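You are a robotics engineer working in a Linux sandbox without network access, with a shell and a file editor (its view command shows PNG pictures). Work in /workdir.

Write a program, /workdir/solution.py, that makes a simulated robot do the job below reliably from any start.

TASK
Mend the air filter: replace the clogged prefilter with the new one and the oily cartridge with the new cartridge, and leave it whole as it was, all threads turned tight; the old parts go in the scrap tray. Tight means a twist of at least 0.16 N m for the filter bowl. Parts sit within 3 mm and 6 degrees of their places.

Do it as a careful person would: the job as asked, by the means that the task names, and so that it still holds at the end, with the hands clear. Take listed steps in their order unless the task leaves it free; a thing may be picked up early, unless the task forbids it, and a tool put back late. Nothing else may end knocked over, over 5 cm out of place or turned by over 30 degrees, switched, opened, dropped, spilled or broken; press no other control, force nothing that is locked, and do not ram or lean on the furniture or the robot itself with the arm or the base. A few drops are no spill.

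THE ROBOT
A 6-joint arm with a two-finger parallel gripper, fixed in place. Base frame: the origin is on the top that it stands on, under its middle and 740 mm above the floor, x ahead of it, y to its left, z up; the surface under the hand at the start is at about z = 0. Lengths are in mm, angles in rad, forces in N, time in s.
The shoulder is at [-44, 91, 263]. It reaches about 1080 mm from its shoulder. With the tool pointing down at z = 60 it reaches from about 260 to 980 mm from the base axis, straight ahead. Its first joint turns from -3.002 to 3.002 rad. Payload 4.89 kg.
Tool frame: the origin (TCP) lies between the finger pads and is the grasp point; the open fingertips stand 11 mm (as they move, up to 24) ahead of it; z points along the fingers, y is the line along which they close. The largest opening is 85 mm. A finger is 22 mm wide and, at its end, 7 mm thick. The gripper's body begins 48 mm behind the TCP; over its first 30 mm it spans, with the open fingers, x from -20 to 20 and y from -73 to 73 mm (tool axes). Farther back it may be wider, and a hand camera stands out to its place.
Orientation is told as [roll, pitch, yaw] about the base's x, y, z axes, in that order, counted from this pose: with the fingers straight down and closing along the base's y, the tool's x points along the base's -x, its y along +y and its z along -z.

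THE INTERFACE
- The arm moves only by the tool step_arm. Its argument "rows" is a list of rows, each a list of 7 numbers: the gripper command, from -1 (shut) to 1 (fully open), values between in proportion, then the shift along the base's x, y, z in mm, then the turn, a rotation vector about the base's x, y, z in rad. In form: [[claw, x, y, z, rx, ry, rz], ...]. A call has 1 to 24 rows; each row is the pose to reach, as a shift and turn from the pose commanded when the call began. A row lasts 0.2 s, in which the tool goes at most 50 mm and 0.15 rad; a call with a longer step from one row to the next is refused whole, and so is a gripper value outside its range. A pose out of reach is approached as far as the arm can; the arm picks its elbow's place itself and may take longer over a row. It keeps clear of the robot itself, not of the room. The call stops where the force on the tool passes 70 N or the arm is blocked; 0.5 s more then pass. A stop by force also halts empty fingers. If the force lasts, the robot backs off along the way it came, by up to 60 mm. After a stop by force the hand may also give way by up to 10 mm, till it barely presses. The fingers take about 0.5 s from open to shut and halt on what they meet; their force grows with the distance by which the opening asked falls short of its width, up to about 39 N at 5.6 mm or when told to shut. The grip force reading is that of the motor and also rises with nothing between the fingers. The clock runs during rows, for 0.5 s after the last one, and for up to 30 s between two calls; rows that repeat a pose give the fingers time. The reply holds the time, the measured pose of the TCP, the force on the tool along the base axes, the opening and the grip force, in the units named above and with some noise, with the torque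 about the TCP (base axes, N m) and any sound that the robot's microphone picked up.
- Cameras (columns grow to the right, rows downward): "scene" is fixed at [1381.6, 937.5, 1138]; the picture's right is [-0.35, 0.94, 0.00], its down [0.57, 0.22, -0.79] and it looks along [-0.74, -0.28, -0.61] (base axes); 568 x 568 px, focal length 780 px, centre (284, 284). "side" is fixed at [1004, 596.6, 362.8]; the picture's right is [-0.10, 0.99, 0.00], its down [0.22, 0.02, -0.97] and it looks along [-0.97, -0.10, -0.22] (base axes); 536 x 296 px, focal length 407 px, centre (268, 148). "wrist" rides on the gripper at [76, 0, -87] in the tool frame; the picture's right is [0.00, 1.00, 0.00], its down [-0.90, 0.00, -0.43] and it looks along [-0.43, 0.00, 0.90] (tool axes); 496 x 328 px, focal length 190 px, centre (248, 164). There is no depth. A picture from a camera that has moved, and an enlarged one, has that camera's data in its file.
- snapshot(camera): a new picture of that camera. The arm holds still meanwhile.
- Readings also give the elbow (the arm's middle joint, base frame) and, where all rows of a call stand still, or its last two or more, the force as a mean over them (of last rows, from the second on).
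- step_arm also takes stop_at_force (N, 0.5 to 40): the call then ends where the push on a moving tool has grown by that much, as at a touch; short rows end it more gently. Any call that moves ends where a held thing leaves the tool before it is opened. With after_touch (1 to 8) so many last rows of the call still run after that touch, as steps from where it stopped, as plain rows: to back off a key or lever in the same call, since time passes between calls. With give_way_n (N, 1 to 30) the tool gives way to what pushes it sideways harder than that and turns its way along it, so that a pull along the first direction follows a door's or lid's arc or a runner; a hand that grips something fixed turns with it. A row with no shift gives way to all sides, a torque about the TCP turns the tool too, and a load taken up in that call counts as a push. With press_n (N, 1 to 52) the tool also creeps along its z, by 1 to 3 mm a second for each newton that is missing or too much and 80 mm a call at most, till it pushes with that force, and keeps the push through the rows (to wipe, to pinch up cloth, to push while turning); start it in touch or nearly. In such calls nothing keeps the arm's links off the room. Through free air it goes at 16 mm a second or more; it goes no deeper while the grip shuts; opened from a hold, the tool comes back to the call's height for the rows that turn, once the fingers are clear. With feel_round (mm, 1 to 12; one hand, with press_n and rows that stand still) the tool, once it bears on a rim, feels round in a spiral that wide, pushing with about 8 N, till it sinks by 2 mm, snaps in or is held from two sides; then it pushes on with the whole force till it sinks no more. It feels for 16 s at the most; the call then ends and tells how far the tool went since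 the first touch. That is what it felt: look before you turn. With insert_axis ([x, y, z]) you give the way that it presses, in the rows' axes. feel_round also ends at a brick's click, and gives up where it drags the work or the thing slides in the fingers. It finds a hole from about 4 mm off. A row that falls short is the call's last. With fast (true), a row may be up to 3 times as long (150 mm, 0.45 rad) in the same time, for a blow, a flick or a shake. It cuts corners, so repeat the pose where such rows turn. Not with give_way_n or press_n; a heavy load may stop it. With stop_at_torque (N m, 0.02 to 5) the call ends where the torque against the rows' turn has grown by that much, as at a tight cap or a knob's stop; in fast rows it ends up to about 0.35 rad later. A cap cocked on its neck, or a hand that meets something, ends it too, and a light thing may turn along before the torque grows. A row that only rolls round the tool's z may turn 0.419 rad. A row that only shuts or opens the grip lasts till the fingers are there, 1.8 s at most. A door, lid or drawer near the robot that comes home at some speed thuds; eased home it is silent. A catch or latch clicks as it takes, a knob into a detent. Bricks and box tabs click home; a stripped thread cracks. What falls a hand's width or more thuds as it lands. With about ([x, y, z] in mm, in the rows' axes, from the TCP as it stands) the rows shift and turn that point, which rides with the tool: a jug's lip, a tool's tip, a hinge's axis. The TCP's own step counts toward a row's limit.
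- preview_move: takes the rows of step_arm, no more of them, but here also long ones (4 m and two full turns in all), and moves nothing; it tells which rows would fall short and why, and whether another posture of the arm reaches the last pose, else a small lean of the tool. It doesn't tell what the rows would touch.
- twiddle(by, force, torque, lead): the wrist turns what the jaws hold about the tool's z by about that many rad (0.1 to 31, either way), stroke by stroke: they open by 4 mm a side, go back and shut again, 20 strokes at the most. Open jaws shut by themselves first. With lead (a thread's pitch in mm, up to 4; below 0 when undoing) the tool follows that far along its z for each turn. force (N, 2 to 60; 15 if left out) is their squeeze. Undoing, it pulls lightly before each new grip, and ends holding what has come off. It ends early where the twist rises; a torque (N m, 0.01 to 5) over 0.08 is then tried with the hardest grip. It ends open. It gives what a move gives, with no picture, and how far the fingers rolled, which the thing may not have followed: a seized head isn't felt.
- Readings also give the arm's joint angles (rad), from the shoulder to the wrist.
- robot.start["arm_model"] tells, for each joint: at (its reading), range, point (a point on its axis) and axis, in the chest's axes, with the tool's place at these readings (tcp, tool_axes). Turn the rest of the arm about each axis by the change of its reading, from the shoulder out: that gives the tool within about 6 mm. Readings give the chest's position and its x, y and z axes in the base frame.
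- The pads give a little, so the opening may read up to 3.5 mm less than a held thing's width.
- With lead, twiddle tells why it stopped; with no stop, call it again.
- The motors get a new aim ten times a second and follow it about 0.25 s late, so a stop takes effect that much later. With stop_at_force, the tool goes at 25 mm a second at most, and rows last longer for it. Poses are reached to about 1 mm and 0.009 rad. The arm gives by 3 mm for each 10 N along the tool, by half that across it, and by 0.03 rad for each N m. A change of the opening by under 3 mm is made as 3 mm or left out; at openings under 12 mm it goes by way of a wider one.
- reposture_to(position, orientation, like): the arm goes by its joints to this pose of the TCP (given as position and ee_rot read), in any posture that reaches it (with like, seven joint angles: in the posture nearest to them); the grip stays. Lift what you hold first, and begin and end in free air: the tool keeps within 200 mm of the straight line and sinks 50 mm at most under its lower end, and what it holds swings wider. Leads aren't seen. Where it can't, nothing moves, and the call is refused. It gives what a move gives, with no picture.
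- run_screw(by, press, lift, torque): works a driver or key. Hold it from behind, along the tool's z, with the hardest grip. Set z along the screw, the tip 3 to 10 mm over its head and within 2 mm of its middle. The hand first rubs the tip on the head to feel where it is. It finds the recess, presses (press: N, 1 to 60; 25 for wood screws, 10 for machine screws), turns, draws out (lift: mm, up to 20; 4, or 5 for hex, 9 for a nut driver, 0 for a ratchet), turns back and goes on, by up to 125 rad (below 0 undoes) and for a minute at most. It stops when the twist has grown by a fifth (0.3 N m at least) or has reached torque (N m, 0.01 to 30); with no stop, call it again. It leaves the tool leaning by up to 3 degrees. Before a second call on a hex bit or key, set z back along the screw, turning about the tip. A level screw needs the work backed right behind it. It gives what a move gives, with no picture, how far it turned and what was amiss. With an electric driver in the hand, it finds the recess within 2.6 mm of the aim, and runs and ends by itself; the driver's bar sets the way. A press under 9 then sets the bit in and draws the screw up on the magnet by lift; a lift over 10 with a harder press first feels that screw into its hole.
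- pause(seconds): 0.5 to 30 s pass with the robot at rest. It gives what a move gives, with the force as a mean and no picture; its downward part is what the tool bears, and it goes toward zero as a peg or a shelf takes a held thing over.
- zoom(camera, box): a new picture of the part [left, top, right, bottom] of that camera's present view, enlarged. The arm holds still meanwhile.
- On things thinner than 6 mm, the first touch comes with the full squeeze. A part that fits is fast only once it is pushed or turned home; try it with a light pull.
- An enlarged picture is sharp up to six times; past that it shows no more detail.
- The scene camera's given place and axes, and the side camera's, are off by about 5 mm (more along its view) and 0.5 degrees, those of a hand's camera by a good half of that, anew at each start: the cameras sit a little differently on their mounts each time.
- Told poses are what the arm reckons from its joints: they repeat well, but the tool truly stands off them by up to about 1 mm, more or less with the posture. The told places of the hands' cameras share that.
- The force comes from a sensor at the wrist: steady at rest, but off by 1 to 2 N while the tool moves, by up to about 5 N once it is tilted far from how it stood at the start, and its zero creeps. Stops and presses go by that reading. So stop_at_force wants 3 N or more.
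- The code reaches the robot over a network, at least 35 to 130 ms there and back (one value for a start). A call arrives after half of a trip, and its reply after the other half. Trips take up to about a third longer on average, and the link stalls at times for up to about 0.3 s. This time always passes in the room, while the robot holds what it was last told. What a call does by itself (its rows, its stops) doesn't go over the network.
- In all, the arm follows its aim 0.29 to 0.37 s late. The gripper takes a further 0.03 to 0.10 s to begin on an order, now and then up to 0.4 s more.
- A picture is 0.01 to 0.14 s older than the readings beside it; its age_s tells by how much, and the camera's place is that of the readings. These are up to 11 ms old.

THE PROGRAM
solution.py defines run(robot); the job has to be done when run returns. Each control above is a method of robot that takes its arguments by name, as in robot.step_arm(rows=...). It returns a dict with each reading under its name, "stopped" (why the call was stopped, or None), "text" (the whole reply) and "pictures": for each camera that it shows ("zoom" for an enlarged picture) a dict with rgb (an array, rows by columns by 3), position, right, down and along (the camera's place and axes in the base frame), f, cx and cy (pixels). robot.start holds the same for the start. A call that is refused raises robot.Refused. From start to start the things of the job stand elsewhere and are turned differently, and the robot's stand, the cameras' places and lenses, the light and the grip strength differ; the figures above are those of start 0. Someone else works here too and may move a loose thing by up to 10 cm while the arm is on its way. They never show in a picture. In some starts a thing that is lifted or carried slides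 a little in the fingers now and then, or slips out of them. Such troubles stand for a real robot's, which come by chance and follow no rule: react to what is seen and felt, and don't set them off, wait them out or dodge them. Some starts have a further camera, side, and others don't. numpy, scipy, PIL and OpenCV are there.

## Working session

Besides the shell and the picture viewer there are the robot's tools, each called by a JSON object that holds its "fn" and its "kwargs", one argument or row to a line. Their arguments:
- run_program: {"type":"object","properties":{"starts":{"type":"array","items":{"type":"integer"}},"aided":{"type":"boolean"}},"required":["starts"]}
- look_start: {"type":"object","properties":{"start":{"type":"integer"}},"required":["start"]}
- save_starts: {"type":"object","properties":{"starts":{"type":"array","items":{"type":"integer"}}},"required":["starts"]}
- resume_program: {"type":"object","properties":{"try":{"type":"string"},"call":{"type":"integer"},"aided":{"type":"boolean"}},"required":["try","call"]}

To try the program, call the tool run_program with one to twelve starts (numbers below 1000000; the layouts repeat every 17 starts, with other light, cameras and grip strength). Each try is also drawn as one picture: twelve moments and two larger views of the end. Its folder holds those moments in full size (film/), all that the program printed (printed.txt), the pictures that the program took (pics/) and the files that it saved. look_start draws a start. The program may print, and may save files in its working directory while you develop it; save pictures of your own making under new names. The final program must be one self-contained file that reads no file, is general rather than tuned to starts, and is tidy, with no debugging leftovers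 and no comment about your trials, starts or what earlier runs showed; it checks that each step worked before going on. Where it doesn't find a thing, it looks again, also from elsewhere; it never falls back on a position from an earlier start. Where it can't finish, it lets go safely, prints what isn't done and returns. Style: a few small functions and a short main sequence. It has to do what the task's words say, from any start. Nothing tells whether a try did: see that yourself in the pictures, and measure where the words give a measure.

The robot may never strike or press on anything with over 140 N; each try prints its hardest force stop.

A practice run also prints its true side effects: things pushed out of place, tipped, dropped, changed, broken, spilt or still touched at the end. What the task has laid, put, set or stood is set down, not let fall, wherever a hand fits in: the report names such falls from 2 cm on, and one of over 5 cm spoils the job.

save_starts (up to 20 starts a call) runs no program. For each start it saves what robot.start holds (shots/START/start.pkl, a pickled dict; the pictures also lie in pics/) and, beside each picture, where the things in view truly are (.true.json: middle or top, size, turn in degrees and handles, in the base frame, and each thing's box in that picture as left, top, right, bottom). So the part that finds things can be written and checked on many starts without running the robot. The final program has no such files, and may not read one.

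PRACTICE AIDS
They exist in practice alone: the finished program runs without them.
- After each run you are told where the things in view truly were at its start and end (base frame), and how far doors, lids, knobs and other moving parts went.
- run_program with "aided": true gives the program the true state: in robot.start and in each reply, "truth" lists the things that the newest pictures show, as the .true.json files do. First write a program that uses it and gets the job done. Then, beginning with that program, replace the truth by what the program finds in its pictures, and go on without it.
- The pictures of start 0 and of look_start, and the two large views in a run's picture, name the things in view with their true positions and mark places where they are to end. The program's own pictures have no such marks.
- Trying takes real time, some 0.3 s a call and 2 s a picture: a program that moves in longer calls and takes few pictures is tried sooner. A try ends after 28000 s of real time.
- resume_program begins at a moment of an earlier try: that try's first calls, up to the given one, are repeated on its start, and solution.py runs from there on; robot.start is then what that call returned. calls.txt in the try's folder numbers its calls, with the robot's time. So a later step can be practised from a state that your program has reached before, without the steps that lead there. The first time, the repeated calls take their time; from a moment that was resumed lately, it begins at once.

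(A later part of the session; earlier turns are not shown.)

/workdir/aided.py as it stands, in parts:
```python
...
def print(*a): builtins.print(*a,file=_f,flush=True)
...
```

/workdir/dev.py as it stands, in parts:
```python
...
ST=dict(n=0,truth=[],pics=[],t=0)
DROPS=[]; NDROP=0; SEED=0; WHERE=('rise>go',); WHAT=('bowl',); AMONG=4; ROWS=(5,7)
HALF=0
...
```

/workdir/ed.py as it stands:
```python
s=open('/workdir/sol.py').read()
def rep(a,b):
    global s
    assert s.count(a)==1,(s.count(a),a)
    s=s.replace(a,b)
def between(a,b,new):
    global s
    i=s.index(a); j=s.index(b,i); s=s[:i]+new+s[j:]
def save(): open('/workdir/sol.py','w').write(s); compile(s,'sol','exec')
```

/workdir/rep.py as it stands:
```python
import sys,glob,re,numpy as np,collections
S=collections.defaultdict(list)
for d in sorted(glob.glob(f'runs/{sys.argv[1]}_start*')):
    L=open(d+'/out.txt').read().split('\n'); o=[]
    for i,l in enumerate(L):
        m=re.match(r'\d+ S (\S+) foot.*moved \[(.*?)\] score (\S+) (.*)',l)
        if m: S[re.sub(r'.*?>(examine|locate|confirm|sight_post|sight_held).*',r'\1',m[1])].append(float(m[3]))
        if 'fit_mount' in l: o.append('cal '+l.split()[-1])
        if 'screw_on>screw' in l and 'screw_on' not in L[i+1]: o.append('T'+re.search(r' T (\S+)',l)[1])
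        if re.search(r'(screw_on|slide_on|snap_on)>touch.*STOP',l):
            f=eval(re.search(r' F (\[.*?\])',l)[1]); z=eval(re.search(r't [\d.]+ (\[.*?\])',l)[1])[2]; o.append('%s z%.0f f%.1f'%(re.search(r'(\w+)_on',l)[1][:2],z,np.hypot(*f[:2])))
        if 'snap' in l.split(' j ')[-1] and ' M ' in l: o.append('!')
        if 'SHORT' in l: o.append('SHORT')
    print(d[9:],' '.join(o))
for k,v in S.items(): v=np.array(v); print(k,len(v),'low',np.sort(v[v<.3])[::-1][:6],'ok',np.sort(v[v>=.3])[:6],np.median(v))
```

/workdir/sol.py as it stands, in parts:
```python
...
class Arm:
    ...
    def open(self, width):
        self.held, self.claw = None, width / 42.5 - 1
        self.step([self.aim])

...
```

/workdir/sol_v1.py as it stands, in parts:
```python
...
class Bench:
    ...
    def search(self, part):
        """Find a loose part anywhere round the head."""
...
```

{"fn": "run_program", "kwargs": {
  "starts": [59,64,67,68,69,70,71,72,73,74,75,76],
  "aided": true
}}

```text
start 59: the program ran to its end; ended at 869 s after 498 calls; force stops 0; side effects: none; picture: runs/036_start59/film.png
truly, at the start (base frame, mm): new prefilter middle [52.0, 423.0, 23.0], turned -140.0 degrees; new cartridge middle [148.0, 585.0, 23.0], turned -172.0 degrees; baffle middle [173.0, 475.0, 107.0], turned 45.0 degrees; filter bowl middle [173.0, 475.0, 104.0], turned 45.0 degrees; baffle middle [233.0, 534.0, 107.0], turned 45.0 degrees; filter bowl middle [233.0, 534.0, 104.0], turned 45.0 degrees; clogged prefilter middle [173.0, 475.0, 82.0], turned 45.0 degrees; oily cartridge middle [233.0, 534.0, 82.0], turned 45.0 degrees; f scrap top [277.0, 734.0, 10.0], turned 45.0 degrees; filter head middle [203.0, 504.0, 57.0], turned 45.0 degrees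; air filter board middle [171.0, 536.0, 3.0], turned 45.0 degrees; scrap tray middle [277.0, 734.0, 20.0], turned 45.0 degrees
truly, at the end (base frame, mm): new prefilter middle [176.0, 476.0, 82.0], turned -158.0 degrees; new cartridge middle [235.0, 535.0, 82.0], turned 87.0 degrees; baffle middle [176.0, 476.0, 107.0], turned 35.0 degrees; filter bowl middle [176.0, 476.0, 104.0], turned -57.0 degrees; baffle middle [235.0, 536.0, 107.0], turned 45.0 degrees; filter bowl middle [235.0, 536.0, 104.0], turned -105.0 degrees; clogged prefilter middle [260.0, 715.0, 27.0], turned 38.0 degrees; oily cartridge middle [292.0, 747.0, 27.0], turned -135.0 degrees; f scrap top [278.0, 735.0, 10.0], turned 45.0 degrees; filter head middle [205.0, 506.0, 57.0], turned 45.0 degrees; air filter board middle [172.0, 537.0, 3.0], turned 45.0 degrees; scrap tray middle [278.0, 735.0, 20.0], turned 45.0 degrees; air filter leaflet middle [-49.0, 695.0, 133.0], turned 42.0 degrees
calls 498 t 869.2

start 64: the program ran to its end; ended at 808 s after 479 calls; force stops 0; side effects: none; picture: runs/036_start64/film.png
truly, at the start (base frame, mm): new prefilter middle [646.0, -272.0, 23.0], turned -40.0 degrees; new cartridge middle [352.0, -354.0, 23.0], turned 69.0 degrees; baffle middle [392.0, -213.0, 107.0], turned 180.0 degrees; filter bowl middle [392.0, -213.0, 104.0], turned 180.0 degrees; baffle middle [308.0, -213.0, 107.0], turned 180.0 degrees; filter bowl middle [308.0, -213.0, 104.0], turned 180.0 degrees; clogged prefilter middle [392.0, -213.0, 82.0], turned -180.0 degrees; oily cartridge middle [308.0, -213.0, 82.0], turned -180.0 degrees; f scrap top [135.0, -323.0, 10.0], turned 180.0 degrees; air filter leaflet middle [321.0, -525.0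, 133.0], turned 178.0 degrees; scrap tray middle [135.0, -323.0, 20.0], turned 180.0 degrees
truly, at the end (base frame, mm): new prefilter middle [393.0, -213.0, 82.0], turned 125.0 degrees; new cartridge middle [309.0, -213.0, 82.0], turned 142.0 degrees; baffle middle [393.0, -213.0, 107.0], turned 179.0 degrees; filter bowl middle [393.0, -213.0, 104.0], turned -29.0 degrees; baffle middle [309.0, -213.0, 107.0], turned 180.0 degrees; filter bowl middle [309.0, -213.0, 104.0], turned 166.0 degrees; clogged prefilter middle [161.0, -321.0, 27.0], turned 180.0 degrees; oily cartridge middle [118.0, -321.0, 27.0], turned 0.0 degrees; f scrap top [136.0, -323.0, 10.0], turned 180.0 degrees; filter head middle [351.0, -213.0, 57.0], turned -180.0 degrees; air filter board middle [351.0, -258.0, 3.0], turned 180.0 degrees; scrap tray middle [136.0, -323.0, 20.0], turned 180.0 degrees; air filter leaflet middle [321.0, -525.0, 133.0], turned 178.0 degrees
calls 479 t 807.8

start 67: the program ran to its end; ended at 857 s after 501 calls; force stops 0; side effects: none; picture: runs/036_start67/film.png
truly, at the start (base frame, mm): new prefilter middle [121.0, 392.0, 23.0], turned -29.0 degrees; new cartridge middle [30.0, 406.0, 23.0], turned 128.0 degrees; baffle middle [173.0, 474.0, 107.0], turned 45.0 degrees; filter bowl middle [173.0, 474.0, 104.0], turned 45.0 degrees; baffle middle [233.0, 534.0, 107.0], turned 45.0 degrees; filter bowl middle [233.0, 534.0, 104.0], turned 45.0 degrees; clogged prefilter middle [173.0, 474.0, 82.0], turned 45.0 degrees; oily cartridge middle [233.0, 534.0, 82.0], turned 45.0 degrees; f scrap top [277.0, 734.0, 10.0], turned 45.0 degrees; filter head middle [203.0, 504.0, 57.0], turned 45.0 degrees; air filter board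 middle [171.0, 536.0, 3.0], turned 45.0 degrees; air filter leaflet middle [-22.0, 718.0, 133.0], turned 42.0 degrees; scrap tray middle [277.0, 734.0, 20.0], turned 45.0 degrees
truly, at the end (base frame, mm): new prefilter middle [174.0, 475.0, 82.0], turned -28.0 degrees; new cartridge middle [233.0, 535.0, 82.0], turned -81.0 degrees; baffle middle [174.0, 476.0, 107.0], turned 46.0 degrees; filter bowl middle [174.0, 476.0, 104.0], turned -54.0 degrees; baffle middle [233.0, 535.0, 107.0], turned 57.0 degrees; filter bowl middle [233.0, 535.0, 104.0], turned -131.0 degrees; clogged prefilter middle [261.0, 713.0, 27.0], turned 45.0 degrees; oily cartridge middle [293.0, 746.0, 27.0], turned -135.0 degrees; f scrap top [277.0, 735.0, 10.0], turned 45.0 degrees; filter head middle [203.0, 505.0, 57.0], turned 45.0 degrees; air filter board middle [171.0, 537.0, 3.0], turned 45.0 degrees; scrap tray middle [277.0, 735.0, 20.0], turned 45.0 degrees; air filter leaflet middle [-22.0, 718.0, 133.0], turned 42.0 degrees
calls 501 t 857.3

start 68: the program ran to its end; ended at 923 s after 512 calls; force stops 0; side effects: none; picture: runs/036_start68/film.png
truly, at the start (base frame, mm): new prefilter middle [1.0, 368.0, 23.0], turned -68.0 degrees; new cartridge middle [146.0, 616.0, 23.0], turned -91.0 degrees; baffle middle [173.0, 475.0, 107.0], turned 45.0 degrees; filter bowl middle [173.0, 475.0, 104.0], turned 45.0 degrees; baffle middle [233.0, 534.0, 107.0], turned 45.0 degrees; filter bowl middle [233.0, 534.0, 104.0], turned 45.0 degrees; clogged prefilter middle [173.0, 475.0, 82.0], turned 45.0 degrees; oily cartridge middle [233.0, 534.0, 82.0], turned 45.0 degrees; f scrap top [277.0, 734.0, 10.0], turned 45.0 degrees; filter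 head middle [203.0, 504.0, 57.0], turned 45.0 degrees; air filter board middle [171.0, 536.0, 3.0], turned 45.0 degrees; scrap tray middle [277.0, 734.0, 20.0], turned 45.0 degrees
truly, at the end (base frame, mm): new prefilter middle [175.0, 479.0, 82.0], turned -103.0 degrees; new cartridge middle [234.0, 538.0, 82.0], turned 67.0 degrees; baffle middle [175.0, 478.0, 107.0], turned 45.0 degrees; filter bowl middle [175.0, 478.0, 104.0], turned -51.0 degrees; baffle middle [234.0, 538.0, 107.0], turned 45.0 degrees; filter bowl middle [234.0, 538.0, 104.0], turned 165.0 degrees; clogged prefilter middle [261.0, 716.0, 27.0], turned 45.0 degrees; oily cartridge middle [294.0, 748.0, 27.0], turned -135.0 degrees; f scrap top [278.0, 736.0, 10.0], turned 45.0 degrees; filter head middle [205.0, 508.0, 57.0], turned 45.0 degrees; air filter board middle [172.0, 538.0, 3.0], turned 45.0 degrees; scrap tray middle [278.0, 736.0, 20.0], turned 45.0 degrees; air filter leaflet middle [-41.0, 712.0, 133.0], turned 45.0 degrees
calls 512 t 923.3

start 69: the program ran to its end; ended at 876 s after 479 calls; force stops 0; side effects: none; picture: runs/036_start69/film.png
truly, at the start (base frame, mm): new prefilter middle [93.0, 412.0, 23.0], turned 158.0 degrees; new cartridge middle [53.0, 435.0, 23.0], turned -126.0 degrees; baffle middle [173.0, 474.0, 107.0], turned 45.0 degrees; filter bowl middle [173.0, 474.0, 104.0], turned 45.0 degrees; baffle middle [233.0, 534.0, 107.0], turned 45.0 degrees; filter bowl middle [233.0, 534.0, 104.0], turned 45.0 degrees; clogged prefilter middle [173.0, 474.0, 82.0], turned 45.0 degrees; oily cartridge middle [233.0, 534.0, 82.0], turned 45.0 degrees; f scrap top [277.0, 734.0, 10.0], turned 45.0 degrees; air filter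 leaflet middle [-75.0, 660.0, 133.0], turned 47.0 degrees; air filter board middle [171.0, 536.0, 3.0], turned 45.0 degrees; filter head middle [203.0, 504.0, 57.0], turned 45.0 degrees
truly, at the end (base frame, mm): new prefilter middle [174.0, 475.0, 82.0], turned -168.0 degrees; new cartridge middle [232.0, 534.0, 82.0], turned 31.0 degrees; baffle middle [173.0, 475.0, 107.0], turned 45.0 degrees; filter bowl middle [173.0, 475.0, 104.0], turned -56.0 degrees; baffle middle [233.0, 534.0, 107.0], turned 45.0 degrees; filter bowl middle [233.0, 534.0, 104.0], turned 126.0 degrees; clogged prefilter middle [260.0, 713.0, 27.0], turned 45.0 degrees; oily cartridge middle [290.0, 746.0, 27.0], turned -135.0 degrees; f scrap top [277.0, 734.0, 10.0], turned 45.0 degrees; filter head middle [203.0, 505.0, 57.0], turned 45.0 degrees; air filter board middle [171.0, 536.0, 3.0], turned 45.0 degrees; scrap tray middle [277.0, 734.0, 20.0], turned 45.0 degrees; air filter leaflet middle [-75.0, 660.0, 133.0], turned 47.0 degrees
calls 479 t 875.6

start 70: the program ran to its end; ended at 847 s after 485 calls; force stops 0; side effects: none; picture: runs/036_start70/film.png
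truly, at the start (base frame, mm): new prefilter middle [443.0, -296.0, 23.0], turned 140.0 degrees; new cartridge middle [381.0, -477.0, 23.0], turned 18.0 degrees; baffle middle [263.0, -508.0, 107.0], turned -90.0 degrees; filter bowl middle [263.0, -508.0, 104.0], turned -90.0 degrees; baffle middle [263.0, -592.0, 107.0], turned -90.0 degrees; filter bowl middle [263.0, -592.0, 104.0], turned -90.0 degrees; clogged prefilter middle [263.0, -508.0, 82.0], turned -90.0 degrees; oily cartridge middle [263.0, -592.0, 82.0], turned -90.0 degrees; f scrap top [373.0, -765.0, 10.0], turned -90.0 degrees; filter head middle [263.0, -550.0, 57.0], turned -90.0 degrees; air filter board middle [308.0, -550.0, 3.0], turned -90.0 degrees; air filter leaflet middle [569.0, -551.0, 133.0], turned -90.0 degrees
truly, at the end (base frame, mm): new prefilter middle [262.0, -509.0, 82.0], turned 49.0 degrees; new cartridge middle [261.0, -592.0, 82.0], turned 171.0 degrees; baffle middle [262.0, -509.0, 107.0], turned -91.0 degrees; filter bowl middle [262.0, -509.0, 104.0], turned -179.0 degrees; baffle middle [262.0, -593.0, 107.0], turned -80.0 degrees; filter bowl middle [262.0, -593.0, 104.0], turned -1.0 degrees; clogged prefilter middle [369.0, -782.0, 27.0], turned -90.0 degrees; oily cartridge middle [370.0, -738.0, 27.0], turned 94.0 degrees; f scrap top [373.0, -765.0, 10.0], turned -90.0 degrees; filter head middle [262.0, -551.0, 57.0], turned -90.0 degrees; air filter board middle [308.0, -550.0, 3.0], turned -90.0 degrees; scrap tray middle [373.0, -765.0, 20.0], turned -90.0 degrees; air filter leaflet middle [569.0, -551.0, 133.0], turned -90.0 degrees
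calls 485 t 846.5

start 71: the program ran to its end; ended at 865 s after 496 calls; force stops 0; side effects: none; picture: runs/036_start71/film.png
truly, at the start (base frame, mm): new prefilter middle [84.0, 364.0, 23.0], turned 95.0 degrees; new cartridge middle [16.0, 532.0, 23.0], turned 174.0 degrees; baffle middle [173.0, 474.0, 107.0], turned 45.0 degrees; filter bowl middle [173.0, 474.0, 104.0], turned 45.0 degrees; baffle middle [233.0, 534.0, 107.0], turned 45.0 degrees; filter bowl middle [233.0, 534.0, 104.0], turned 45.0 degrees; clogged prefilter middle [173.0, 474.0, 82.0], turned 45.0 degrees; oily cartridge middle [233.0, 534.0, 82.0], turned 45.0 degrees; f scrap top [277.0, 734.0, 10.0], turned 45.0 degrees; air filter leaflet middle [-3.0, 737.0, 133.0], turned 43.0 degrees
truly, at the end (base frame, mm): new prefilter middle [173.0, 475.0, 82.0], turned 71.0 degrees; new cartridge middle [233.0, 535.0, 82.0], turned -19.0 degrees; baffle middle [173.0, 476.0, 107.0], turned 45.0 degrees; filter bowl middle [173.0, 476.0, 104.0], turned -57.0 degrees; baffle middle [233.0, 535.0, 107.0], turned 45.0 degrees; filter bowl middle [233.0, 535.0, 104.0], turned 130.0 degrees; clogged prefilter middle [259.0, 715.0, 27.0], turned 45.0 degrees; oily cartridge middle [291.0, 745.0, 27.0], turned -135.0 degrees; f scrap top [277.0, 735.0, 10.0], turned 45.0 degrees; filter head middle [203.0, 505.0, 57.0], turned 45.0 degrees; air filter board middle [171.0, 537.0, 3.0], turned 45.0 degrees; scrap tray middle [277.0, 735.0, 20.0], turned 45.0 degrees; air filter leaflet middle [-3.0, 737.0, 133.0], turned 43.0 degrees
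175 Trying again: the bowl slipped out of the fingers.
calls 496 t 865.3

start 72: the program ran to its end; ended at 865 s after 486 calls; force stops 0; side effects: none; picture: runs/036_start72/film.png
truly, at the start (base frame, mm): new prefilter middle [64.0, 355.0, 23.0], turned 68.0 degrees; new cartridge middle [-74.0, 477.0, 23.0], turned 148.0 degrees; baffle middle [173.0, 475.0, 107.0], turned 45.0 degrees; filter bowl middle [173.0, 475.0, 104.0], turned 45.0 degrees; baffle middle [233.0, 534.0, 107.0], turned 45.0 degrees; filter bowl middle [233.0, 534.0, 104.0], turned 45.0 degrees; clogged prefilter middle [173.0, 475.0, 82.0], turned 45.0 degrees; oily cartridge middle [233.0, 534.0, 82.0], turned 45.0 degrees; f scrap top [277.0, 734.0, 10.0], turned 45.0 degrees; filter head middle [203.0, 504.0, 57.0], turned 45.0 degrees
truly, at the end (base frame, mm): new prefilter middle [171.0, 475.0, 82.0], turned 45.0 degrees; new cartridge middle [230.0, 534.0, 82.0], turned -100.0 degrees; baffle middle [171.0, 475.0, 107.0], turned 45.0 degrees; filter bowl middle [171.0, 475.0, 104.0], turned -51.0 degrees; baffle middle [231.0, 534.0, 107.0], turned 59.0 degrees; filter bowl middle [231.0, 534.0, 104.0], turned 126.0 degrees; clogged prefilter middle [261.0, 712.0, 27.0], turned 45.0 degrees; oily cartridge middle [292.0, 743.0, 27.0], turned -135.0 degrees; f scrap top [277.0, 734.0, 10.0], turned 45.0 degrees; filter head middle [201.0, 505.0, 57.0], turned 45.0 degrees; air filter board middle [171.0, 536.0, 3.0], turned 45.0 degrees; scrap tray middle [277.0, 734.0, 20.0], turned 45.0 degrees; air filter leaflet middle [-1.0, 751.0, 133.0], turned 45.0 degrees
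calls 486 t 865.1

start 73: the program ran to its end; ended at 843 s after 481 calls; force stops 0; side effects: none; picture: runs/036_start73/film.png
truly, at the start (base frame, mm): new prefilter middle [127.0, 392.0, 23.0], turned 67.0 degrees; new cartridge middle [-2.0, 525.0, 23.0], turned -34.0 degrees; baffle middle [173.0, 474.0, 107.0], turned 45.0 degrees; filter bowl middle [173.0, 474.0, 104.0], turned 45.0 degrees; baffle middle [233.0, 534.0, 107.0], turned 45.0 degrees; filter bowl middle [233.0, 534.0, 104.0], turned 45.0 degrees; clogged prefilter middle [173.0, 474.0, 82.0], turned 45.0 degrees; oily cartridge middle [233.0, 534.0, 82.0], turned 45.0 degrees; f scrap top [277.0, 734.0, 10.0], turned 45.0 degrees; filter head middle [203.0, 504.0, 57.0], turned 45.0 degrees; air filter board middle [171.0, 536.0, 3.0], turned 45.0 degrees; scrap tray middle [277.0, 734.0, 20.0], turned 45.0 degrees; air filter leaflet middle [-18.0, 719.0, 133.0], turned 45.0 degrees
truly, at the end (base frame, mm): new prefilter middle [174.0, 474.0, 82.0], turned 56.0 degrees; new cartridge middle [233.0, 534.0, 82.0], turned 56.0 degrees; baffle middle [173.0, 474.0, 107.0], turned 45.0 degrees; filter bowl middle [173.0, 474.0, 104.0], turned -55.0 degrees; baffle middle [233.0, 534.0, 107.0], turned 46.0 degrees; filter bowl middle [233.0, 534.0, 104.0], turned 128.0 degrees; clogged prefilter middle [259.0, 714.0, 27.0], turned 37.0 degrees; oily cartridge middle [291.0, 744.0, 27.0], turned -135.0 degrees; f scrap top [277.0, 734.0, 10.0], turned 45.0 degrees; filter head middle [203.0, 504.0, 57.0], turned 45.0 degrees; air filter board middle [171.0, 536.0, 3.0], turned 45.0 degrees; scrap tray middle [277.0, 734.0, 20.0], turned 45.0 degrees; air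 filter leaflet middle [-18.0, 719.0, 133.0], turned 45.0 degrees
calls 481 t 842.5

start 74: the program ran to its end; ended at 873 s after 501 calls; force stops 0; side effects: none; picture: runs/036_start74/film.png
truly, at the start (base frame, mm): new prefilter middle [165.0, -322.0, 23.0], turned 88.0 degrees; new cartridge middle [354.0, -367.0, 23.0], turned 159.0 degrees; baffle middle [213.0, -458.0, 107.0], turned -90.0 degrees; filter bowl middle [213.0, -458.0, 104.0], turned -90.0 degrees; baffle middle [213.0, -542.0, 107.0], turned -90.0 degrees; filter bowl middle [213.0, -542.0, 104.0], turned -90.0 degrees; clogged prefilter middle [213.0, -458.0, 82.0], turned -90.0 degrees; oily cartridge middle [213.0, -542.0, 82.0], turned -90.0 degrees; f scrap top [323.0, -715.0, 10.0], turned -90.0 degrees; filter head middle [213.0, -500.0, 57.0], turned -90.0 degrees; air filter board middle [258.0, -500.0, 3.0], turned -90.0 degrees; scrap tray middle [323.0, -715.0, 20.0], turned -90.0 degrees; air filter leaflet middle [524.0, -495.0, 133.0], turned -89.0 degrees
truly, at the end (base frame, mm): new prefilter middle [214.0, -457.0, 82.0], turned 84.0 degrees; new cartridge middle [214.0, -542.0, 82.0], turned 11.0 degrees; baffle middle [214.0, -457.0, 107.0], turned -90.0 degrees; filter bowl middle [214.0, -457.0, 104.0], turned -175.0 degrees; baffle middle [214.0, -541.0, 107.0], turned -90.0 degrees; filter bowl middle [214.0, -541.0, 104.0], turned 0.0 degrees; clogged prefilter middle [323.0, -732.0, 27.0], turned -90.0 degrees; oily cartridge middle [321.0, -688.0, 27.0], turned 99.0 degrees; f scrap top [323.0, -715.0, 10.0], turned -90.0 degrees; filter head middle [214.0, -499.0, 57.0], turned -90.0 degrees; air filter board middle [258.0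, -500.0, 3.0], turned -90.0 degrees; scrap tray middle [323.0, -715.0, 20.0], turned -90.0 degrees; air filter leaflet middle [524.0, -495.0, 133.0], turned -89.0 degrees
370 Trying again: the new cartridge slipped out of the fingers.
calls 501 t 872.7

start 75: the program ran to its end; ended at 874 s after 489 calls; force stops 0; side effects: none; picture: runs/036_start75/film.png
truly, at the start (base frame, mm): new prefilter middle [571.0, -240.0, 23.0], turned 30.0 degrees; new cartridge middle [391.0, -399.0, 23.0], turned -151.0 degrees; baffle middle [392.0, -263.0, 107.0], turned 180.0 degrees; filter bowl middle [392.0, -263.0, 104.0], turned 180.0 degrees; baffle middle [308.0, -263.0, 107.0], turned 180.0 degrees; filter bowl middle [308.0, -263.0, 104.0], turned 180.0 degrees; clogged prefilter middle [392.0, -263.0, 82.0], turned 180.0 degrees; oily cartridge middle [308.0, -263.0, 82.0], turned 180.0 degrees; f scrap top [135.0, -373.0, 10.0], turned 180.0 degrees; scrap tray middle [135.0, -373.0, 20.0], turned 180.0 degrees; air filter leaflet middle [340.0, -573.0, 133.0], turned 179.0 degrees; filter head middle [350.0, -263.0, 57.0], turned 180.0 degrees; air filter board middle [350.0, -308.0, 3.0], turned 180.0 degrees
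truly, at the end (base frame, mm): new prefilter middle [395.0, -264.0, 82.0], turned -113.0 degrees; new cartridge middle [311.0, -263.0, 82.0], turned -98.0 degrees; baffle middle [394.0, -264.0, 107.0], turned 179.0 degrees; filter bowl middle [394.0, -264.0, 104.0], turned -57.0 degrees; baffle middle [310.0, -263.0, 107.0], turned 168.0 degrees; filter bowl middle [310.0, -263.0, 104.0], turned 173.0 degrees; clogged prefilter middle [165.0, -372.0, 27.0], turned -180.0 degrees; oily cartridge middle [121.0, -372.0, 27.0], turned 0.0 degrees; f scrap top [136.0, -374.0, 10.0], turned 180.0 degrees; filter head middle [352.0, -264.0, 57.0], turned 180.0 degrees; air filter board middle [351.0, -309.0, 3.0], turned 180.0 degrees; scrap tray middle [136.0, -374.0, 20.0], turned 180.0 degrees; air filter leaflet middle [340.0, -573.0, 133.0], turned 179.0 degrees
173 Trying again: the fingers missed the bowl.
calls 489 t 873.7

start 76: the program ran to its end; ended at 815 s after 481 calls; force stops 0; side effects: none; picture: runs/036_start76/film.png
truly, at the start (base frame, mm): new prefilter middle [52.0, 423.0, 23.0], turned -140.0 degrees; new cartridge middle [148.0, 585.0, 23.0], turned -172.0 degrees; baffle middle [173.0, 474.0, 107.0], turned 45.0 degrees; filter bowl middle [173.0, 474.0, 104.0], turned 45.0 degrees; baffle middle [233.0, 534.0, 107.0], turned 45.0 degrees; filter bowl middle [233.0, 534.0, 104.0], turned 45.0 degrees; clogged prefilter middle [173.0, 474.0, 82.0], turned 45.0 degrees; oily cartridge middle [233.0, 534.0, 82.0], turned 45.0 degrees; f scrap top [277.0, 734.0, 10.0], turned 45.0 degrees; filter head middle [203.0, 504.0, 57.0], turned 45.0 degrees; air filter board middle [171.0, 536.0, 3.0], turned 45.0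 degrees; air filter leaflet middle [-49.0, 695.0, 133.0], turned 42.0 degrees
truly, at the end (base frame, mm): new prefilter middle [174.0, 475.0, 82.0], turned -162.0 degrees; new cartridge middle [234.0, 535.0, 82.0], turned 86.0 degrees; baffle middle [175.0, 475.0, 107.0], turned 45.0 degrees; filter bowl middle [175.0, 475.0, 104.0], turned -57.0 degrees; baffle middle [234.0, 535.0, 107.0], turned 46.0 degrees; filter bowl middle [234.0, 535.0, 104.0], turned 123.0 degrees; clogged prefilter middle [261.0, 714.0, 27.0], turned 45.0 degrees; oily cartridge middle [293.0, 746.0, 27.0], turned -134.0 degrees; f scrap top [278.0, 735.0, 10.0], turned 45.0 degrees; filter head middle [204.0, 505.0, 57.0], turned 45.0 degrees; air filter board middle [172.0, 536.0, 3.0], turned 45.0 degrees; scrap tray middle [278.0, 735.0, 20.0], turned 45.0 degrees; air filter leaflet middle [-49.0, 695.0, 133.0], turned 42.0 degrees
calls 481 t 815.3
```

```bash
cd /workdir && ls runs | tail -3 && cmp dev.py solution.py; cp sol.py sol_v5.py; python rep.py 036; grep -n "SAY" runs/036_start75/out.txt; awk '$1>=164 && $1<=186' runs/036_start75/out.txt | cut -c1-230; grep -h "pull_off" runs/036*/out.txt | grep -c "pop"; grep -h "pull_off" runs/036*/out.txt | grep "snap"
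```

```text
036_start74
036_start75
036_start76
start59 cal 0.064 ! T0.3 ! T0.3
start64 cal 0.121 ! T0.27 ! T0.24
start67 cal 0.071 ! T0.31 ! T0.28
start68 cal 0.125 ! T0.28 ! T0.27
start69 cal 0.078 ! T0.3 ! T1.07
start70 cal 0.094 ! T0.29 ! T0.33
start71 cal 0.097 ! T0.31 ! T0.3
start72 cal 0.072 ! T0.28 ! T0.3
start73 cal 0.069 ! T0.33 ! T0.32
start74 cal 0.095 ! T0.31 ! T0.3
start75 cal 0.063 ! T0.27 ! T0.29
start76 cal 0.096 ! T0.27 ! T1.19
locate 40 low [0.13] ok [0.46 0.47 0.48 0.5  0.56 0.57] 0.63
sight_post 144 low [] ok [0.41 0.42 0.42 0.42 0.43 0.44] 0.57
confirm 150 low [] ok [0.38 0.44 0.44 0.44 0.44 0.45] 0.59
sight_held 146 low [0.29 0.28] ok [0.31 0.31 0.32 0.32 0.33 0.33] 0.4
161:173 SAY Trying again: the fingers missed the bowl.
164 M mount>fetch>pick_up>take_from_bench>open 1  t 282.7 [391.5, -263.2, 188.1] [0.002, 0.007, -3.133] F [0.0, 1.0, -0.8] T -0.01 w 66.8 j 2.136   
166 M mount>fetch>pick_up>take_from_bench>travel>go 20  t 287.6 [554.1, -351.3, 188.5] [0.0, -0.005, -0.787] F [-1.0, 1.1, 0.6] T 0.0 w 66.8 j -0.054   
167 S mount>fetch>pick_up>take_from_bench>confirm foot [ 555.91 -352.17    6.  ] moved [ 1.3  -0.95] score 0.68 ('filter bowl', array([ 0.91, -0.17]), 0)
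168 M mount>fetch>pick_up>take_from_bench>go 5  t 289.4 [555.8, -352.1, 136.9] [0.0, 0.004, -0.787] F [-0.8, 0.5, 1.0] T 0.01 w 66.8 j -0.052   
169 S mount>fetch>pick_up>take_from_bench>confirm foot [ 555.81 -352.47    6.  ] moved [-0.1 -0.3] score 0.71 ('filter bowl', array([ 0.81, -0.47]), 0)
170 M mount>fetch>pick_up>take_from_bench>go 4  t 291.1 [555.8, -352.1, 137.0] [-0.002, 0.004, -0.787] F [-0.6, 0.1, 0.9] T 0.01 w 66.8 j -0.052   
171 M mount>fetch>pick_up>take_from_bench>touch 16 {'stop_at_force': 8} t 295.0 [555.9, -352.7, 64.3] [-0.002, 0.004, -0.787] F [-0.1, 1.5, 0.5] T 0.0 w 66.8 j -0.052   
172 M mount>fetch>pick_up>take_from_bench>close_on 1  t 296.4 [556.0, -352.7, 64.3] [-0.002, 0.004, -0.787] F [-0.1, 1.0, 0.1] T 0.0 w 0.0 j -0.052   
173 M mount>fetch>pick_up>take_from_bench>close_on>open 1  t 297.7 [556.0, -352.7, 64.2] [0.0, 0.004, -0.787] F [0.1, 1.2, 0.4] T -0.01 w 62.8 j -0.052   
173 SAY Trying again: the fingers missed the bowl.
174 M mount>fetch>pick_up>locate>overviews>look_down_on>rise>go 10  t 300.5 [556.1, -352.2, 188.9] [-0.002, 0.004, -0.787] F [0.6, 0.2, -0.9] T -0.01 w 62.8 j -0.052   
176 M mount>fetch>pick_up>locate>overviews>look_down_on>travel>go 10  t 303.3 [350.5, -339.2, 340.0] [0.0, 0.0, -1.571] F [-0.3, 0.9, 0.3] T 0.0 w 62.8 j 0.405   
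177 P mount>fetch>pick_up>locate>overviews>look_down_on>snapshot
178 S mount>fetch>pick_up>locate>examine foot [ 555.22 -251.47    6.  ] moved [ 2.65 -0.25] score 0.64 ('filter bowl', array([1.22, 1.53]), 0)
179 M mount>fetch>pick_up>take_from_bench>open 1  t 304.7 [350.6, -339.2, 339.9] [0.0, 0.0, -1.571] F [-0.2, 0.7, 0.3] T -0.01 w 66.8 j 0.405   
181 M mount>fetch>pick_up>take_from_bench>travel>go 10  t 307.6 [555.8, -251.4, 189.0] [0.004, -0.002, -0.785] F [-0.7, 0.0, 1.0] T 0.0 w 66.8 j 0.072   
182 S mount>fetch>pick_up>take_from_bench>confirm foot [ 554.32 -253.17    6.  ] moved [-0.9 -1.7] score 0.67 ('filter bowl', array([ 0.32, -0.17]), 0)
183 M mount>fetch>pick_up>take_from_bench>go 5  t 309.5 [553.8, -253.4, 137.3] [0.004, -0.002, -0.785] F [0.4, 0.4, 1.2] T 0.01 w 66.8 j 0.066   
184 S mount>fetch>pick_up>take_from_bench>confirm foot [ 554.52 -253.27    6.  ] moved [ 0.2 -0.1] score 0.69 ('filter bowl', array([ 0.52, -0.27]), 0)
185 M mount>fetch>pick_up>take_from_bench>go 4  t 311.1 [553.9, -253.4, 137.4] [0.004, -0.002, -0.785] F [0.4, 0.2, 1.1] T 0.01 w 66.8 j 0.066   
186 M mount>fetch>pick_up>take_from_bench>touch 16 {'stop_at_force': 8} t 315.1 [554.1, -253.8, 63.7] [0.004, -0.002, -0.785] F [-0.5, 0.0, 0.8] T -0.01 w 66.8 j 0.066   
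24
```

```bash
cd /workdir && python - <<'EOF'
import glob,re
for d in sorted(glob.glob('runs/036_start*')+glob.glob('runs/027_start*')):
    L=open(d+'/out.txt').read().split('\n'); seq=[]; slack=None
    for i,l in enumerate(L):
        if 'screw_on>rewind' in l: slack=float(re.search(r' T (\S+)',l)[1]); seq=[]
        if 'screw_on>screw' in l:
            seq.append(float(re.search(r' T (\S+)',l)[1]))
            if 'screw_on' not in L[i+1]:
                t=[round(x-slack,2) for x in seq[-15:]]
                print(d[5:],'slack',slack,' '.join('%d'%round(100*x) for x in t),'| after open',re.search(r' T (\S+)',L[i+1])[1])
EOF
grep -l "crack" runs/*/out.txt
```

```text
027_start29 slack 0.02 4 3 4 1 8 26 31 | after open 0.03
027_start29 slack 0.01 3 3 4 4 3 4 3 3 2 3 3 3 8 28 30 | after open 0.01
027_start35 slack 0.02 0 0 2 0 0 6 26 29 | after open 0.01
027_start35 slack 0.01 4 4 3 14 17 18 21 23 26 27 30 | after open 0.01
027_start37 slack 0.0 2 2 0 1 1 9 27 30 | after open 0.01
027_start37 slack 0.01 2 2 -1 2 3 2 1 14 17 18 22 24 26 28 31 | after open 0.02
027_start38 slack -0.02 4 2 2 2 3 6 26 29 | after open -0.01
027_start38 slack -0.03 4 4 4 8 28 | after open -0.02
036_start59 slack 0.01 3 3 2 2 2 9 26 29 | after open 0.02
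036_start59 slack 0.01 0 0 1 1 0 0 -2 3 18 21 25 25 27 29 | after open 0.01
036_start64 slack -0.03 1 2 1 2 1 2 1 3 0 5 7 24 27 30 | after open -0.02
036_start64 slack -0.05 24 29 | after open -0.04
036_start67 slack 0.03 -2 3 -1 0 0 4 26 27 28 | after open 0.02
036_start67 slack 0.0 3 0 3 1 6 6 4 4 3 4 16 20 24 26 28 | after open 0.02
036_start68 slack 0.0 3 3 2 1 10 11 15 16 17 21 25 26 28 | after open 0.0
036_start68 slack -0.01 4 2 3 3 2 3 3 4 3 5 4 4 4 10 28 | after open 0.01
036_start69 slack 0.01 4 2 3 3 2 7 28 28 28 29 | after open 0.0
036_start69 slack 0.01 2 0 2 0 3 2 1 2 1 7 28 28 28 28 106 | after open 0.0
036_start70 slack 0.0 6 4 3 5 5 7 29 | after open 0.03
036_start70 slack 0.02 1 -1 2 2 -1 -1 2 0 2 2 0 0 6 26 31 | after open 0.02
036_start71 slack 0.01 3 2 4 5 4 4 9 27 30 | after open 0.02
036_start71 slack 0.01 3 2 4 2 3 2 5 2 3 3 3 3 9 27 29 | after open 0.01
036_start72 slack -0.01 4 1 3 3 9 27 29 | after open -0.01
036_start72 slack 0.0 2 2 1 3 2 5 2 10 13 16 18 21 24 24 30 | after open 0.02
036_start73 slack 0.02 3 2 2 3 3 8 28 31 | after open 0.03
036_start73 slack 0.01 3 4 3 4 3 3 3 3 4 5 4 4 9 28 31 | after open 0.02
036_start74 slack 0.02 2 3 3 7 27 27 28 29 | after open 0.01
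036_start74 slack 0.01 2 5 4 3 4 3 4 4 4 4 3 3 9 28 29 | after open 0.03
036_start75 slack -0.01 3 3 5 3 3 2 5 2 5 2 3 3 4 9 28 | after open -0.01
036_start75 slack 0.0 3 6 27 29 | after open 0.0
036_start76 slack -0.01 2 2 2 1 1 10 27 28 | after open -0.02
036_start76 slack 0.01 -1 -3 -2 -2 0 -2 -2 0 0 5 21 25 27 28 118 | after open 0.0
```

```bash
cd /workdir && python - <<'EOF'
import ed
ed.rep('TIGHT = 0.28','TIGHT = 0.26')
ed.rep('angle = 0.3 if twist < 0.1 else 0.04','angle = 0.25 if twist < 0.1 else 0.03')
ed.save()
EOF
sed "s/NDROP=0/NDROP=1/; s/HALF=0/HALF=1/; s/ROWS=(5,7)/ROWS=(1,4)/; s/^PLAN=.*/PLAN=[('bowl',1)]*4+[('baffle',1),('clogged prefilter',1)]/" dev.py > solution.py; grep -n "^PLAN\|^DROPS\|^HALF" solution.py
```

```text
11:DROPS=[]; NDROP=1; SEED=0; WHERE=('rise>go',); WHAT=('bowl',); AMONG=4; ROWS=(1,4)
12:HALF=1
13:PLAN=[('bowl',1)]*4+[('baffle',1),('clogged prefilter',1)]
```

{"fn": "run_program", "kwargs": {
  "starts": [55,57,58,60,61,63],
  "aided": true
}}

```text
start 55: the program ran to its end; ended at 479 s after 309 calls; force stops 0; side effects: none; picture: runs/037_start55/film.png
truly, at the start (base frame, mm): new prefilter middle [64.0, 355.0, 23.0], turned 68.0 degrees; new cartridge middle [-74.0, 477.0, 23.0], turned 148.0 degrees; baffle middle [173.0, 475.0, 107.0], turned 45.0 degrees; filter bowl middle [173.0, 475.0, 104.0], turned 45.0 degrees; baffle middle [233.0, 534.0, 107.0], turned 45.0 degrees; filter bowl middle [233.0, 534.0, 104.0], turned 45.0 degrees; clogged prefilter middle [173.0, 475.0, 82.0], turned 45.0 degrees; oily cartridge middle [233.0, 534.0, 82.0], turned 45.0 degrees; f scrap top [277.0, 734.0, 10.0], turned 45.0 degrees; filter head middle [203.0, 504.0, 57.0], turned 45.0 degrees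; air filter board middle [171.0, 536.0, 3.0], turned 45.0 degrees; air filter leaflet middle [-1.0, 751.0, 133.0], turned 45.0 degrees; scrap tray middle [277.0, 734.0, 20.0], turned 45.0 degrees
truly, at the end (base frame, mm): new prefilter middle [172.0, 474.0, 82.0], turned 45.0 degrees; new cartridge middle [-74.0, 477.0, 23.0], turned 148.0 degrees; baffle middle [173.0, 475.0, 107.0], turned 45.0 degrees; filter bowl middle [173.0, 475.0, 104.0], turned -47.0 degrees; baffle middle [232.0, 534.0, 107.0], turned 45.0 degrees; filter bowl middle [232.0, 534.0, 104.0], turned 45.0 degrees; clogged prefilter middle [261.0, 713.0, 27.0], turned 46.0 degrees; oily cartridge middle [232.0, 534.0, 82.0], turned 45.0 degrees; f scrap top [277.0, 734.0, 10.0], turned 45.0 degrees; filter head middle [202.0, 504.0, 57.0], turned 45.0 degrees; air filter board middle [171.0, 536.0, 3.0], turned 45.0 degrees; scrap tray middle [277.0, 734.0, 20.0], turned 45.0 degrees; air filter leaflet middle [-1.0, 751.0, 133.0], turned 45.0 degrees
118 FORCED DROP clogged prefilter ['travel', 'rise', 'go']
119 Trying again: the clogged prefilter slipped out of the fingers.
HALF DONE
calls 309 t 479.4

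start 57: the program ran to its end; ended at 595 s after 355 calls; force stops 0; side effects: none; picture: runs/037_start57/film.png
truly, at the start (base frame, mm): new prefilter middle [165.0, -322.0, 23.0], turned 88.0 degrees; new cartridge middle [354.0, -367.0, 23.0], turned 159.0 degrees; baffle middle [213.0, -458.0, 107.0], turned -90.0 degrees; filter bowl middle [213.0, -458.0, 104.0], turned -90.0 degrees; baffle middle [213.0, -542.0, 107.0], turned -90.0 degrees; filter bowl middle [213.0, -542.0, 104.0], turned -90.0 degrees; clogged prefilter middle [213.0, -458.0, 82.0], turned -90.0 degrees; oily cartridge middle [213.0, -542.0, 82.0], turned -90.0 degrees; f scrap top [323.0, -715.0, 10.0], turned -90.0 degrees; filter head middle [213.0, -500.0, 57.0], turned -90.0 degrees; air filter board middle [258.0, -500.0, 3.0], turned -90.0 degrees; air filter leaflet middle [524.0, -495.0, 133.0], turned -89.0 degrees; scrap tray middle [323.0, -715.0, 20.0], turned -90.0 degrees
truly, at the end (base frame, mm): new prefilter middle [213.0, -459.0, 82.0], turned 88.0 degrees; new cartridge middle [354.0, -367.0, 23.0], turned 159.0 degrees; baffle middle [213.0, -458.0, 107.0], turned -90.0 degrees; filter bowl middle [213.0, -458.0, 104.0], turned -4.0 degrees; baffle middle [213.0, -542.0, 107.0], turned -90.0 degrees; filter bowl middle [213.0, -542.0, 104.0], turned -90.0 degrees; clogged prefilter middle [320.0, -732.0, 27.0], turned -91.0 degrees; oily cartridge middle [213.0, -542.0, 82.0], turned -90.0 degrees; f scrap top [323.0, -715.0, 10.0], turned -90.0 degrees; filter head middle [213.0, -500.0, 57.0], turned -90.0 degrees; air filter board middle [258.0, -500.0, 3.0], turned -90.0 degrees; air filter leaflet middle [524.0, -495.0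, 133.0], turned -89.0 degrees; scrap tray middle [323.0, -715.0, 20.0], turned -90.0 degrees
86 FORCED DROP bowl ['travel', 'rise', 'go']
87 Trying again: the bowl slipped out of the fingers.
HALF DONE
calls 355 t 594.8

start 58: the program ran to its end; ended at 623 s after 366 calls; force stops 0; side effects: none; picture: runs/037_start58/film.png
truly, at the start (base frame, mm): new prefilter middle [571.0, -240.0, 23.0], turned 30.0 degrees; new cartridge middle [391.0, -399.0, 23.0], turned -151.0 degrees; baffle middle [392.0, -263.0, 107.0], turned 180.0 degrees; filter bowl middle [392.0, -263.0, 104.0], turned 180.0 degrees; baffle middle [308.0, -263.0, 107.0], turned 180.0 degrees; filter bowl middle [308.0, -263.0, 104.0], turned 180.0 degrees; clogged prefilter middle [392.0, -263.0, 82.0], turned 180.0 degrees; oily cartridge middle [308.0, -263.0, 82.0], turned 180.0 degrees; f scrap top [135.0, -373.0, 10.0], turned 180.0 degrees; filter head middle [350.0, -263.0, 57.0], turned 180.0 degrees; air filter leaflet middle [340.0, -573.0, 133.0], turned 179.0 degrees; air filter board middle [350.0, -308.0, 3.0], turned 180.0 degrees; scrap tray middle [135.0, -373.0, 20.0], turned 180.0 degrees
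truly, at the end (base frame, mm): new prefilter middle [392.0, -261.0, 82.0], turned -115.0 degrees; new cartridge middle [391.0, -399.0, 23.0], turned -151.0 degrees; baffle middle [392.0, -262.0, 107.0], turned 179.0 degrees; filter bowl middle [392.0, -262.0, 104.0], turned -97.0 degrees; baffle middle [308.0, -263.0, 107.0], turned -179.0 degrees; filter bowl middle [308.0, -263.0, 104.0], turned -179.0 degrees; clogged prefilter middle [161.0, -369.0, 27.0], turned -179.0 degrees; oily cartridge middle [308.0, -263.0, 82.0], turned -179.0 degrees; filter head middle [350.0, -262.0, 57.0], turned -179.0 degrees; air filter board middle [350.0, -308.0, 3.0], turned 180.0 degrees; air filter leaflet middle [340.0, -573.0, 133.0], turned 179.0 degrees; scrap tray middle [135.0, -373.0, 20.0], turned 180.0 degrees
78 FORCED DROP bowl ['travel', 'rise', 'go']
79 Trying again: the bowl slipped out of the fingers.
HALF DONE
calls 366 t 623.5

start 60: the program ran to its end; ended at 746 s after 419 calls; force stops 0; side effects: none; picture: runs/037_start60/film.png
truly, at the start (base frame, mm): new prefilter middle [432.0, -309.0, 23.0], turned 4.0 degrees; new cartridge middle [404.0, -403.0, 23.0], turned 149.0 degrees; baffle middle [263.0, -508.0, 107.0], turned -90.0 degrees; filter bowl middle [263.0, -508.0, 104.0], turned -90.0 degrees; baffle middle [263.0, -592.0, 107.0], turned -90.0 degrees; filter bowl middle [263.0, -592.0, 104.0], turned -90.0 degrees; clogged prefilter middle [263.0, -508.0, 82.0], turned -90.0 degrees; oily cartridge middle [263.0, -592.0, 82.0], turned -90.0 degrees; f scrap top [373.0, -765.0, 10.0], turned -90.0 degrees; air filter leaflet middle [581.0, -557.0, 133.0], turned -91.0 degrees; pad box middle [223.0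, -45.0, 14.0], turned -2.0 degrees
truly, at the end (base frame, mm): new prefilter middle [432.0, -309.0, 23.0], turned 4.0 degrees; new cartridge middle [404.0, -403.0, 23.0], turned 149.0 degrees; baffle middle [263.0, -508.0, 107.0], turned -90.0 degrees; filter bowl middle [263.0, -508.0, 109.0], turned 169.0 degrees; baffle middle [263.0, -592.0, 107.0], turned -90.0 degrees; filter bowl middle [263.0, -592.0, 104.0], turned -90.0 degrees; clogged prefilter middle [263.0, -508.0, 82.0], turned -90.0 degrees; oily cartridge middle [263.0, -592.0, 82.0], turned -90.0 degrees; f scrap top [373.0, -765.0, 10.0], turned -90.0 degrees; filter head middle [263.0, -550.0, 57.0], turned -90.0 degrees; air filter board middle [308.0, -550.0, 3.0], turned -90.0 degrees
84 FORCED DROP bowl ['travel', 'rise', 'go']
85 Trying again: the bowl slipped out of the fingers.
151 Trying again: the hand cannot get at the bowl.
219 Trying again: the hand cannot get at the bowl.
287 Trying again: the hand cannot get at the bowl.
353 Trying again: the hand cannot get at the bowl.
419 Stopped, because the hand cannot get at the bowl. Not done: replace the prefilter, replace the cartridge.
calls 419 t 745.9

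start 61: the program ran to its end; ended at 632 s after 376 calls; force stops 0; side effects: none; picture: runs/037_start61/film.png
truly, at the start (base frame, mm): new prefilter middle [576.0, -376.0, 23.0], turned 3.0 degrees; new cartridge middle [500.0, -336.0, 23.0], turned -144.0 degrees; baffle middle [392.0, -213.0, 107.0], turned 180.0 degrees; filter bowl middle [392.0, -213.0, 104.0], turned 180.0 degrees; baffle middle [308.0, -213.0, 107.0], turned 180.0 degrees; filter bowl middle [308.0, -213.0, 104.0], turned 180.0 degrees; clogged prefilter middle [392.0, -213.0, 82.0], turned 180.0 degrees; oily cartridge middle [308.0, -213.0, 82.0], turned 180.0 degrees; f scrap top [135.0, -323.0, 10.0], turned 180.0 degrees; filter head middle [350.0, -213.0, 57.0], turned 180.0 degrees; air filter board middle [350.0, -258.0, 3.0], turned 180.0 degrees; air filter leaflet middle [322.0, -523.0, 133.0], turned 177.0 degrees; scrap tray middle [135.0, -323.0, 20.0], turned 180.0 degrees
truly, at the end (base frame, mm): new prefilter middle [392.0, -214.0, 82.0], turned -148.0 degrees; new cartridge middle [500.0, -336.0, 23.0], turned -144.0 degrees; baffle middle [392.0, -214.0, 107.0], turned -179.0 degrees; filter bowl middle [392.0, -214.0, 104.0], turned -95.0 degrees; baffle middle [308.0, -214.0, 107.0], turned 180.0 degrees; filter bowl middle [308.0, -214.0, 104.0], turned 180.0 degrees; clogged prefilter middle [160.0, -320.0, 27.0], turned -179.0 degrees; oily cartridge middle [308.0, -214.0, 82.0], turned 180.0 degrees; filter head middle [350.0, -214.0, 57.0], turned 180.0 degrees; air filter board middle [350.0, -258.0, 3.0], turned 180.0 degrees; air filter leaflet middle [322.0, -523.0, 133.0], turned 177.0 degrees; scrap tray middle [135.0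, -323.0, 20.0], turned 180.0 degrees
77 FORCED DROP bowl ['travel', 'rise', 'go']
78 Trying again: the bowl slipped out of the fingers.
230 Trying again: the new prefilter is not where it was.
HALF DONE
calls 376 t 632.2

start 63: the program ran to its end; ended at 628 s after 381 calls; force stops 0; side effects: none; picture: runs/037_start63/film.png
truly, at the start (base frame, mm): new prefilter middle [98.0, 365.0, 23.0], turned -78.0 degrees; new cartridge middle [33.0, 548.0, 23.0], turned -153.0 degrees; baffle middle [173.0, 475.0, 107.0], turned 45.0 degrees; filter bowl middle [173.0, 475.0, 104.0], turned 45.0 degrees; baffle middle [233.0, 534.0, 107.0], turned 45.0 degrees; filter bowl middle [233.0, 534.0, 104.0], turned 45.0 degrees; clogged prefilter middle [173.0, 475.0, 82.0], turned 45.0 degrees; oily cartridge middle [233.0, 534.0, 82.0], turned 45.0 degrees; f scrap top [277.0, 734.0, 10.0], turned 45.0 degrees; filter head middle [203.0, 504.0, 57.0], turned 45.0 degrees; air filter board middle [171.0, 536.0, 3.0], turned 45.0 degrees
truly, at the end (base frame, mm): new prefilter middle [174.0, 474.0, 82.0], turned -100.0 degrees; new cartridge middle [33.0, 548.0, 23.0], turned -153.0 degrees; baffle middle [174.0, 474.0, 107.0], turned 36.0 degrees; filter bowl middle [174.0, 474.0, 104.0], turned 127.0 degrees; baffle middle [233.0, 534.0, 107.0], turned 45.0 degrees; filter bowl middle [233.0, 534.0, 104.0], turned 45.0 degrees; clogged prefilter middle [259.0, 715.0, 27.0], turned 45.0 degrees; oily cartridge middle [233.0, 534.0, 82.0], turned 45.0 degrees; f scrap top [277.0, 734.0, 10.0], turned 45.0 degrees; filter head middle [203.0, 504.0, 57.0], turned 45.0 degrees; air filter board middle [171.0, 536.0, 3.0], turned 45.0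 degrees; scrap tray middle [277.0, 734.0, 20.0], turned 45.0 degrees; air filter leaflet middle [19.0, 756.0, 133.0], turned 44.0 degrees
82 FORCED DROP bowl ['travel', 'rise', 'go']
83 Trying again: the bowl slipped out of the fingers.
276 Trying again: the bowl sits askew in the fingers.
HALF DONE
calls 381 t 628.1
```

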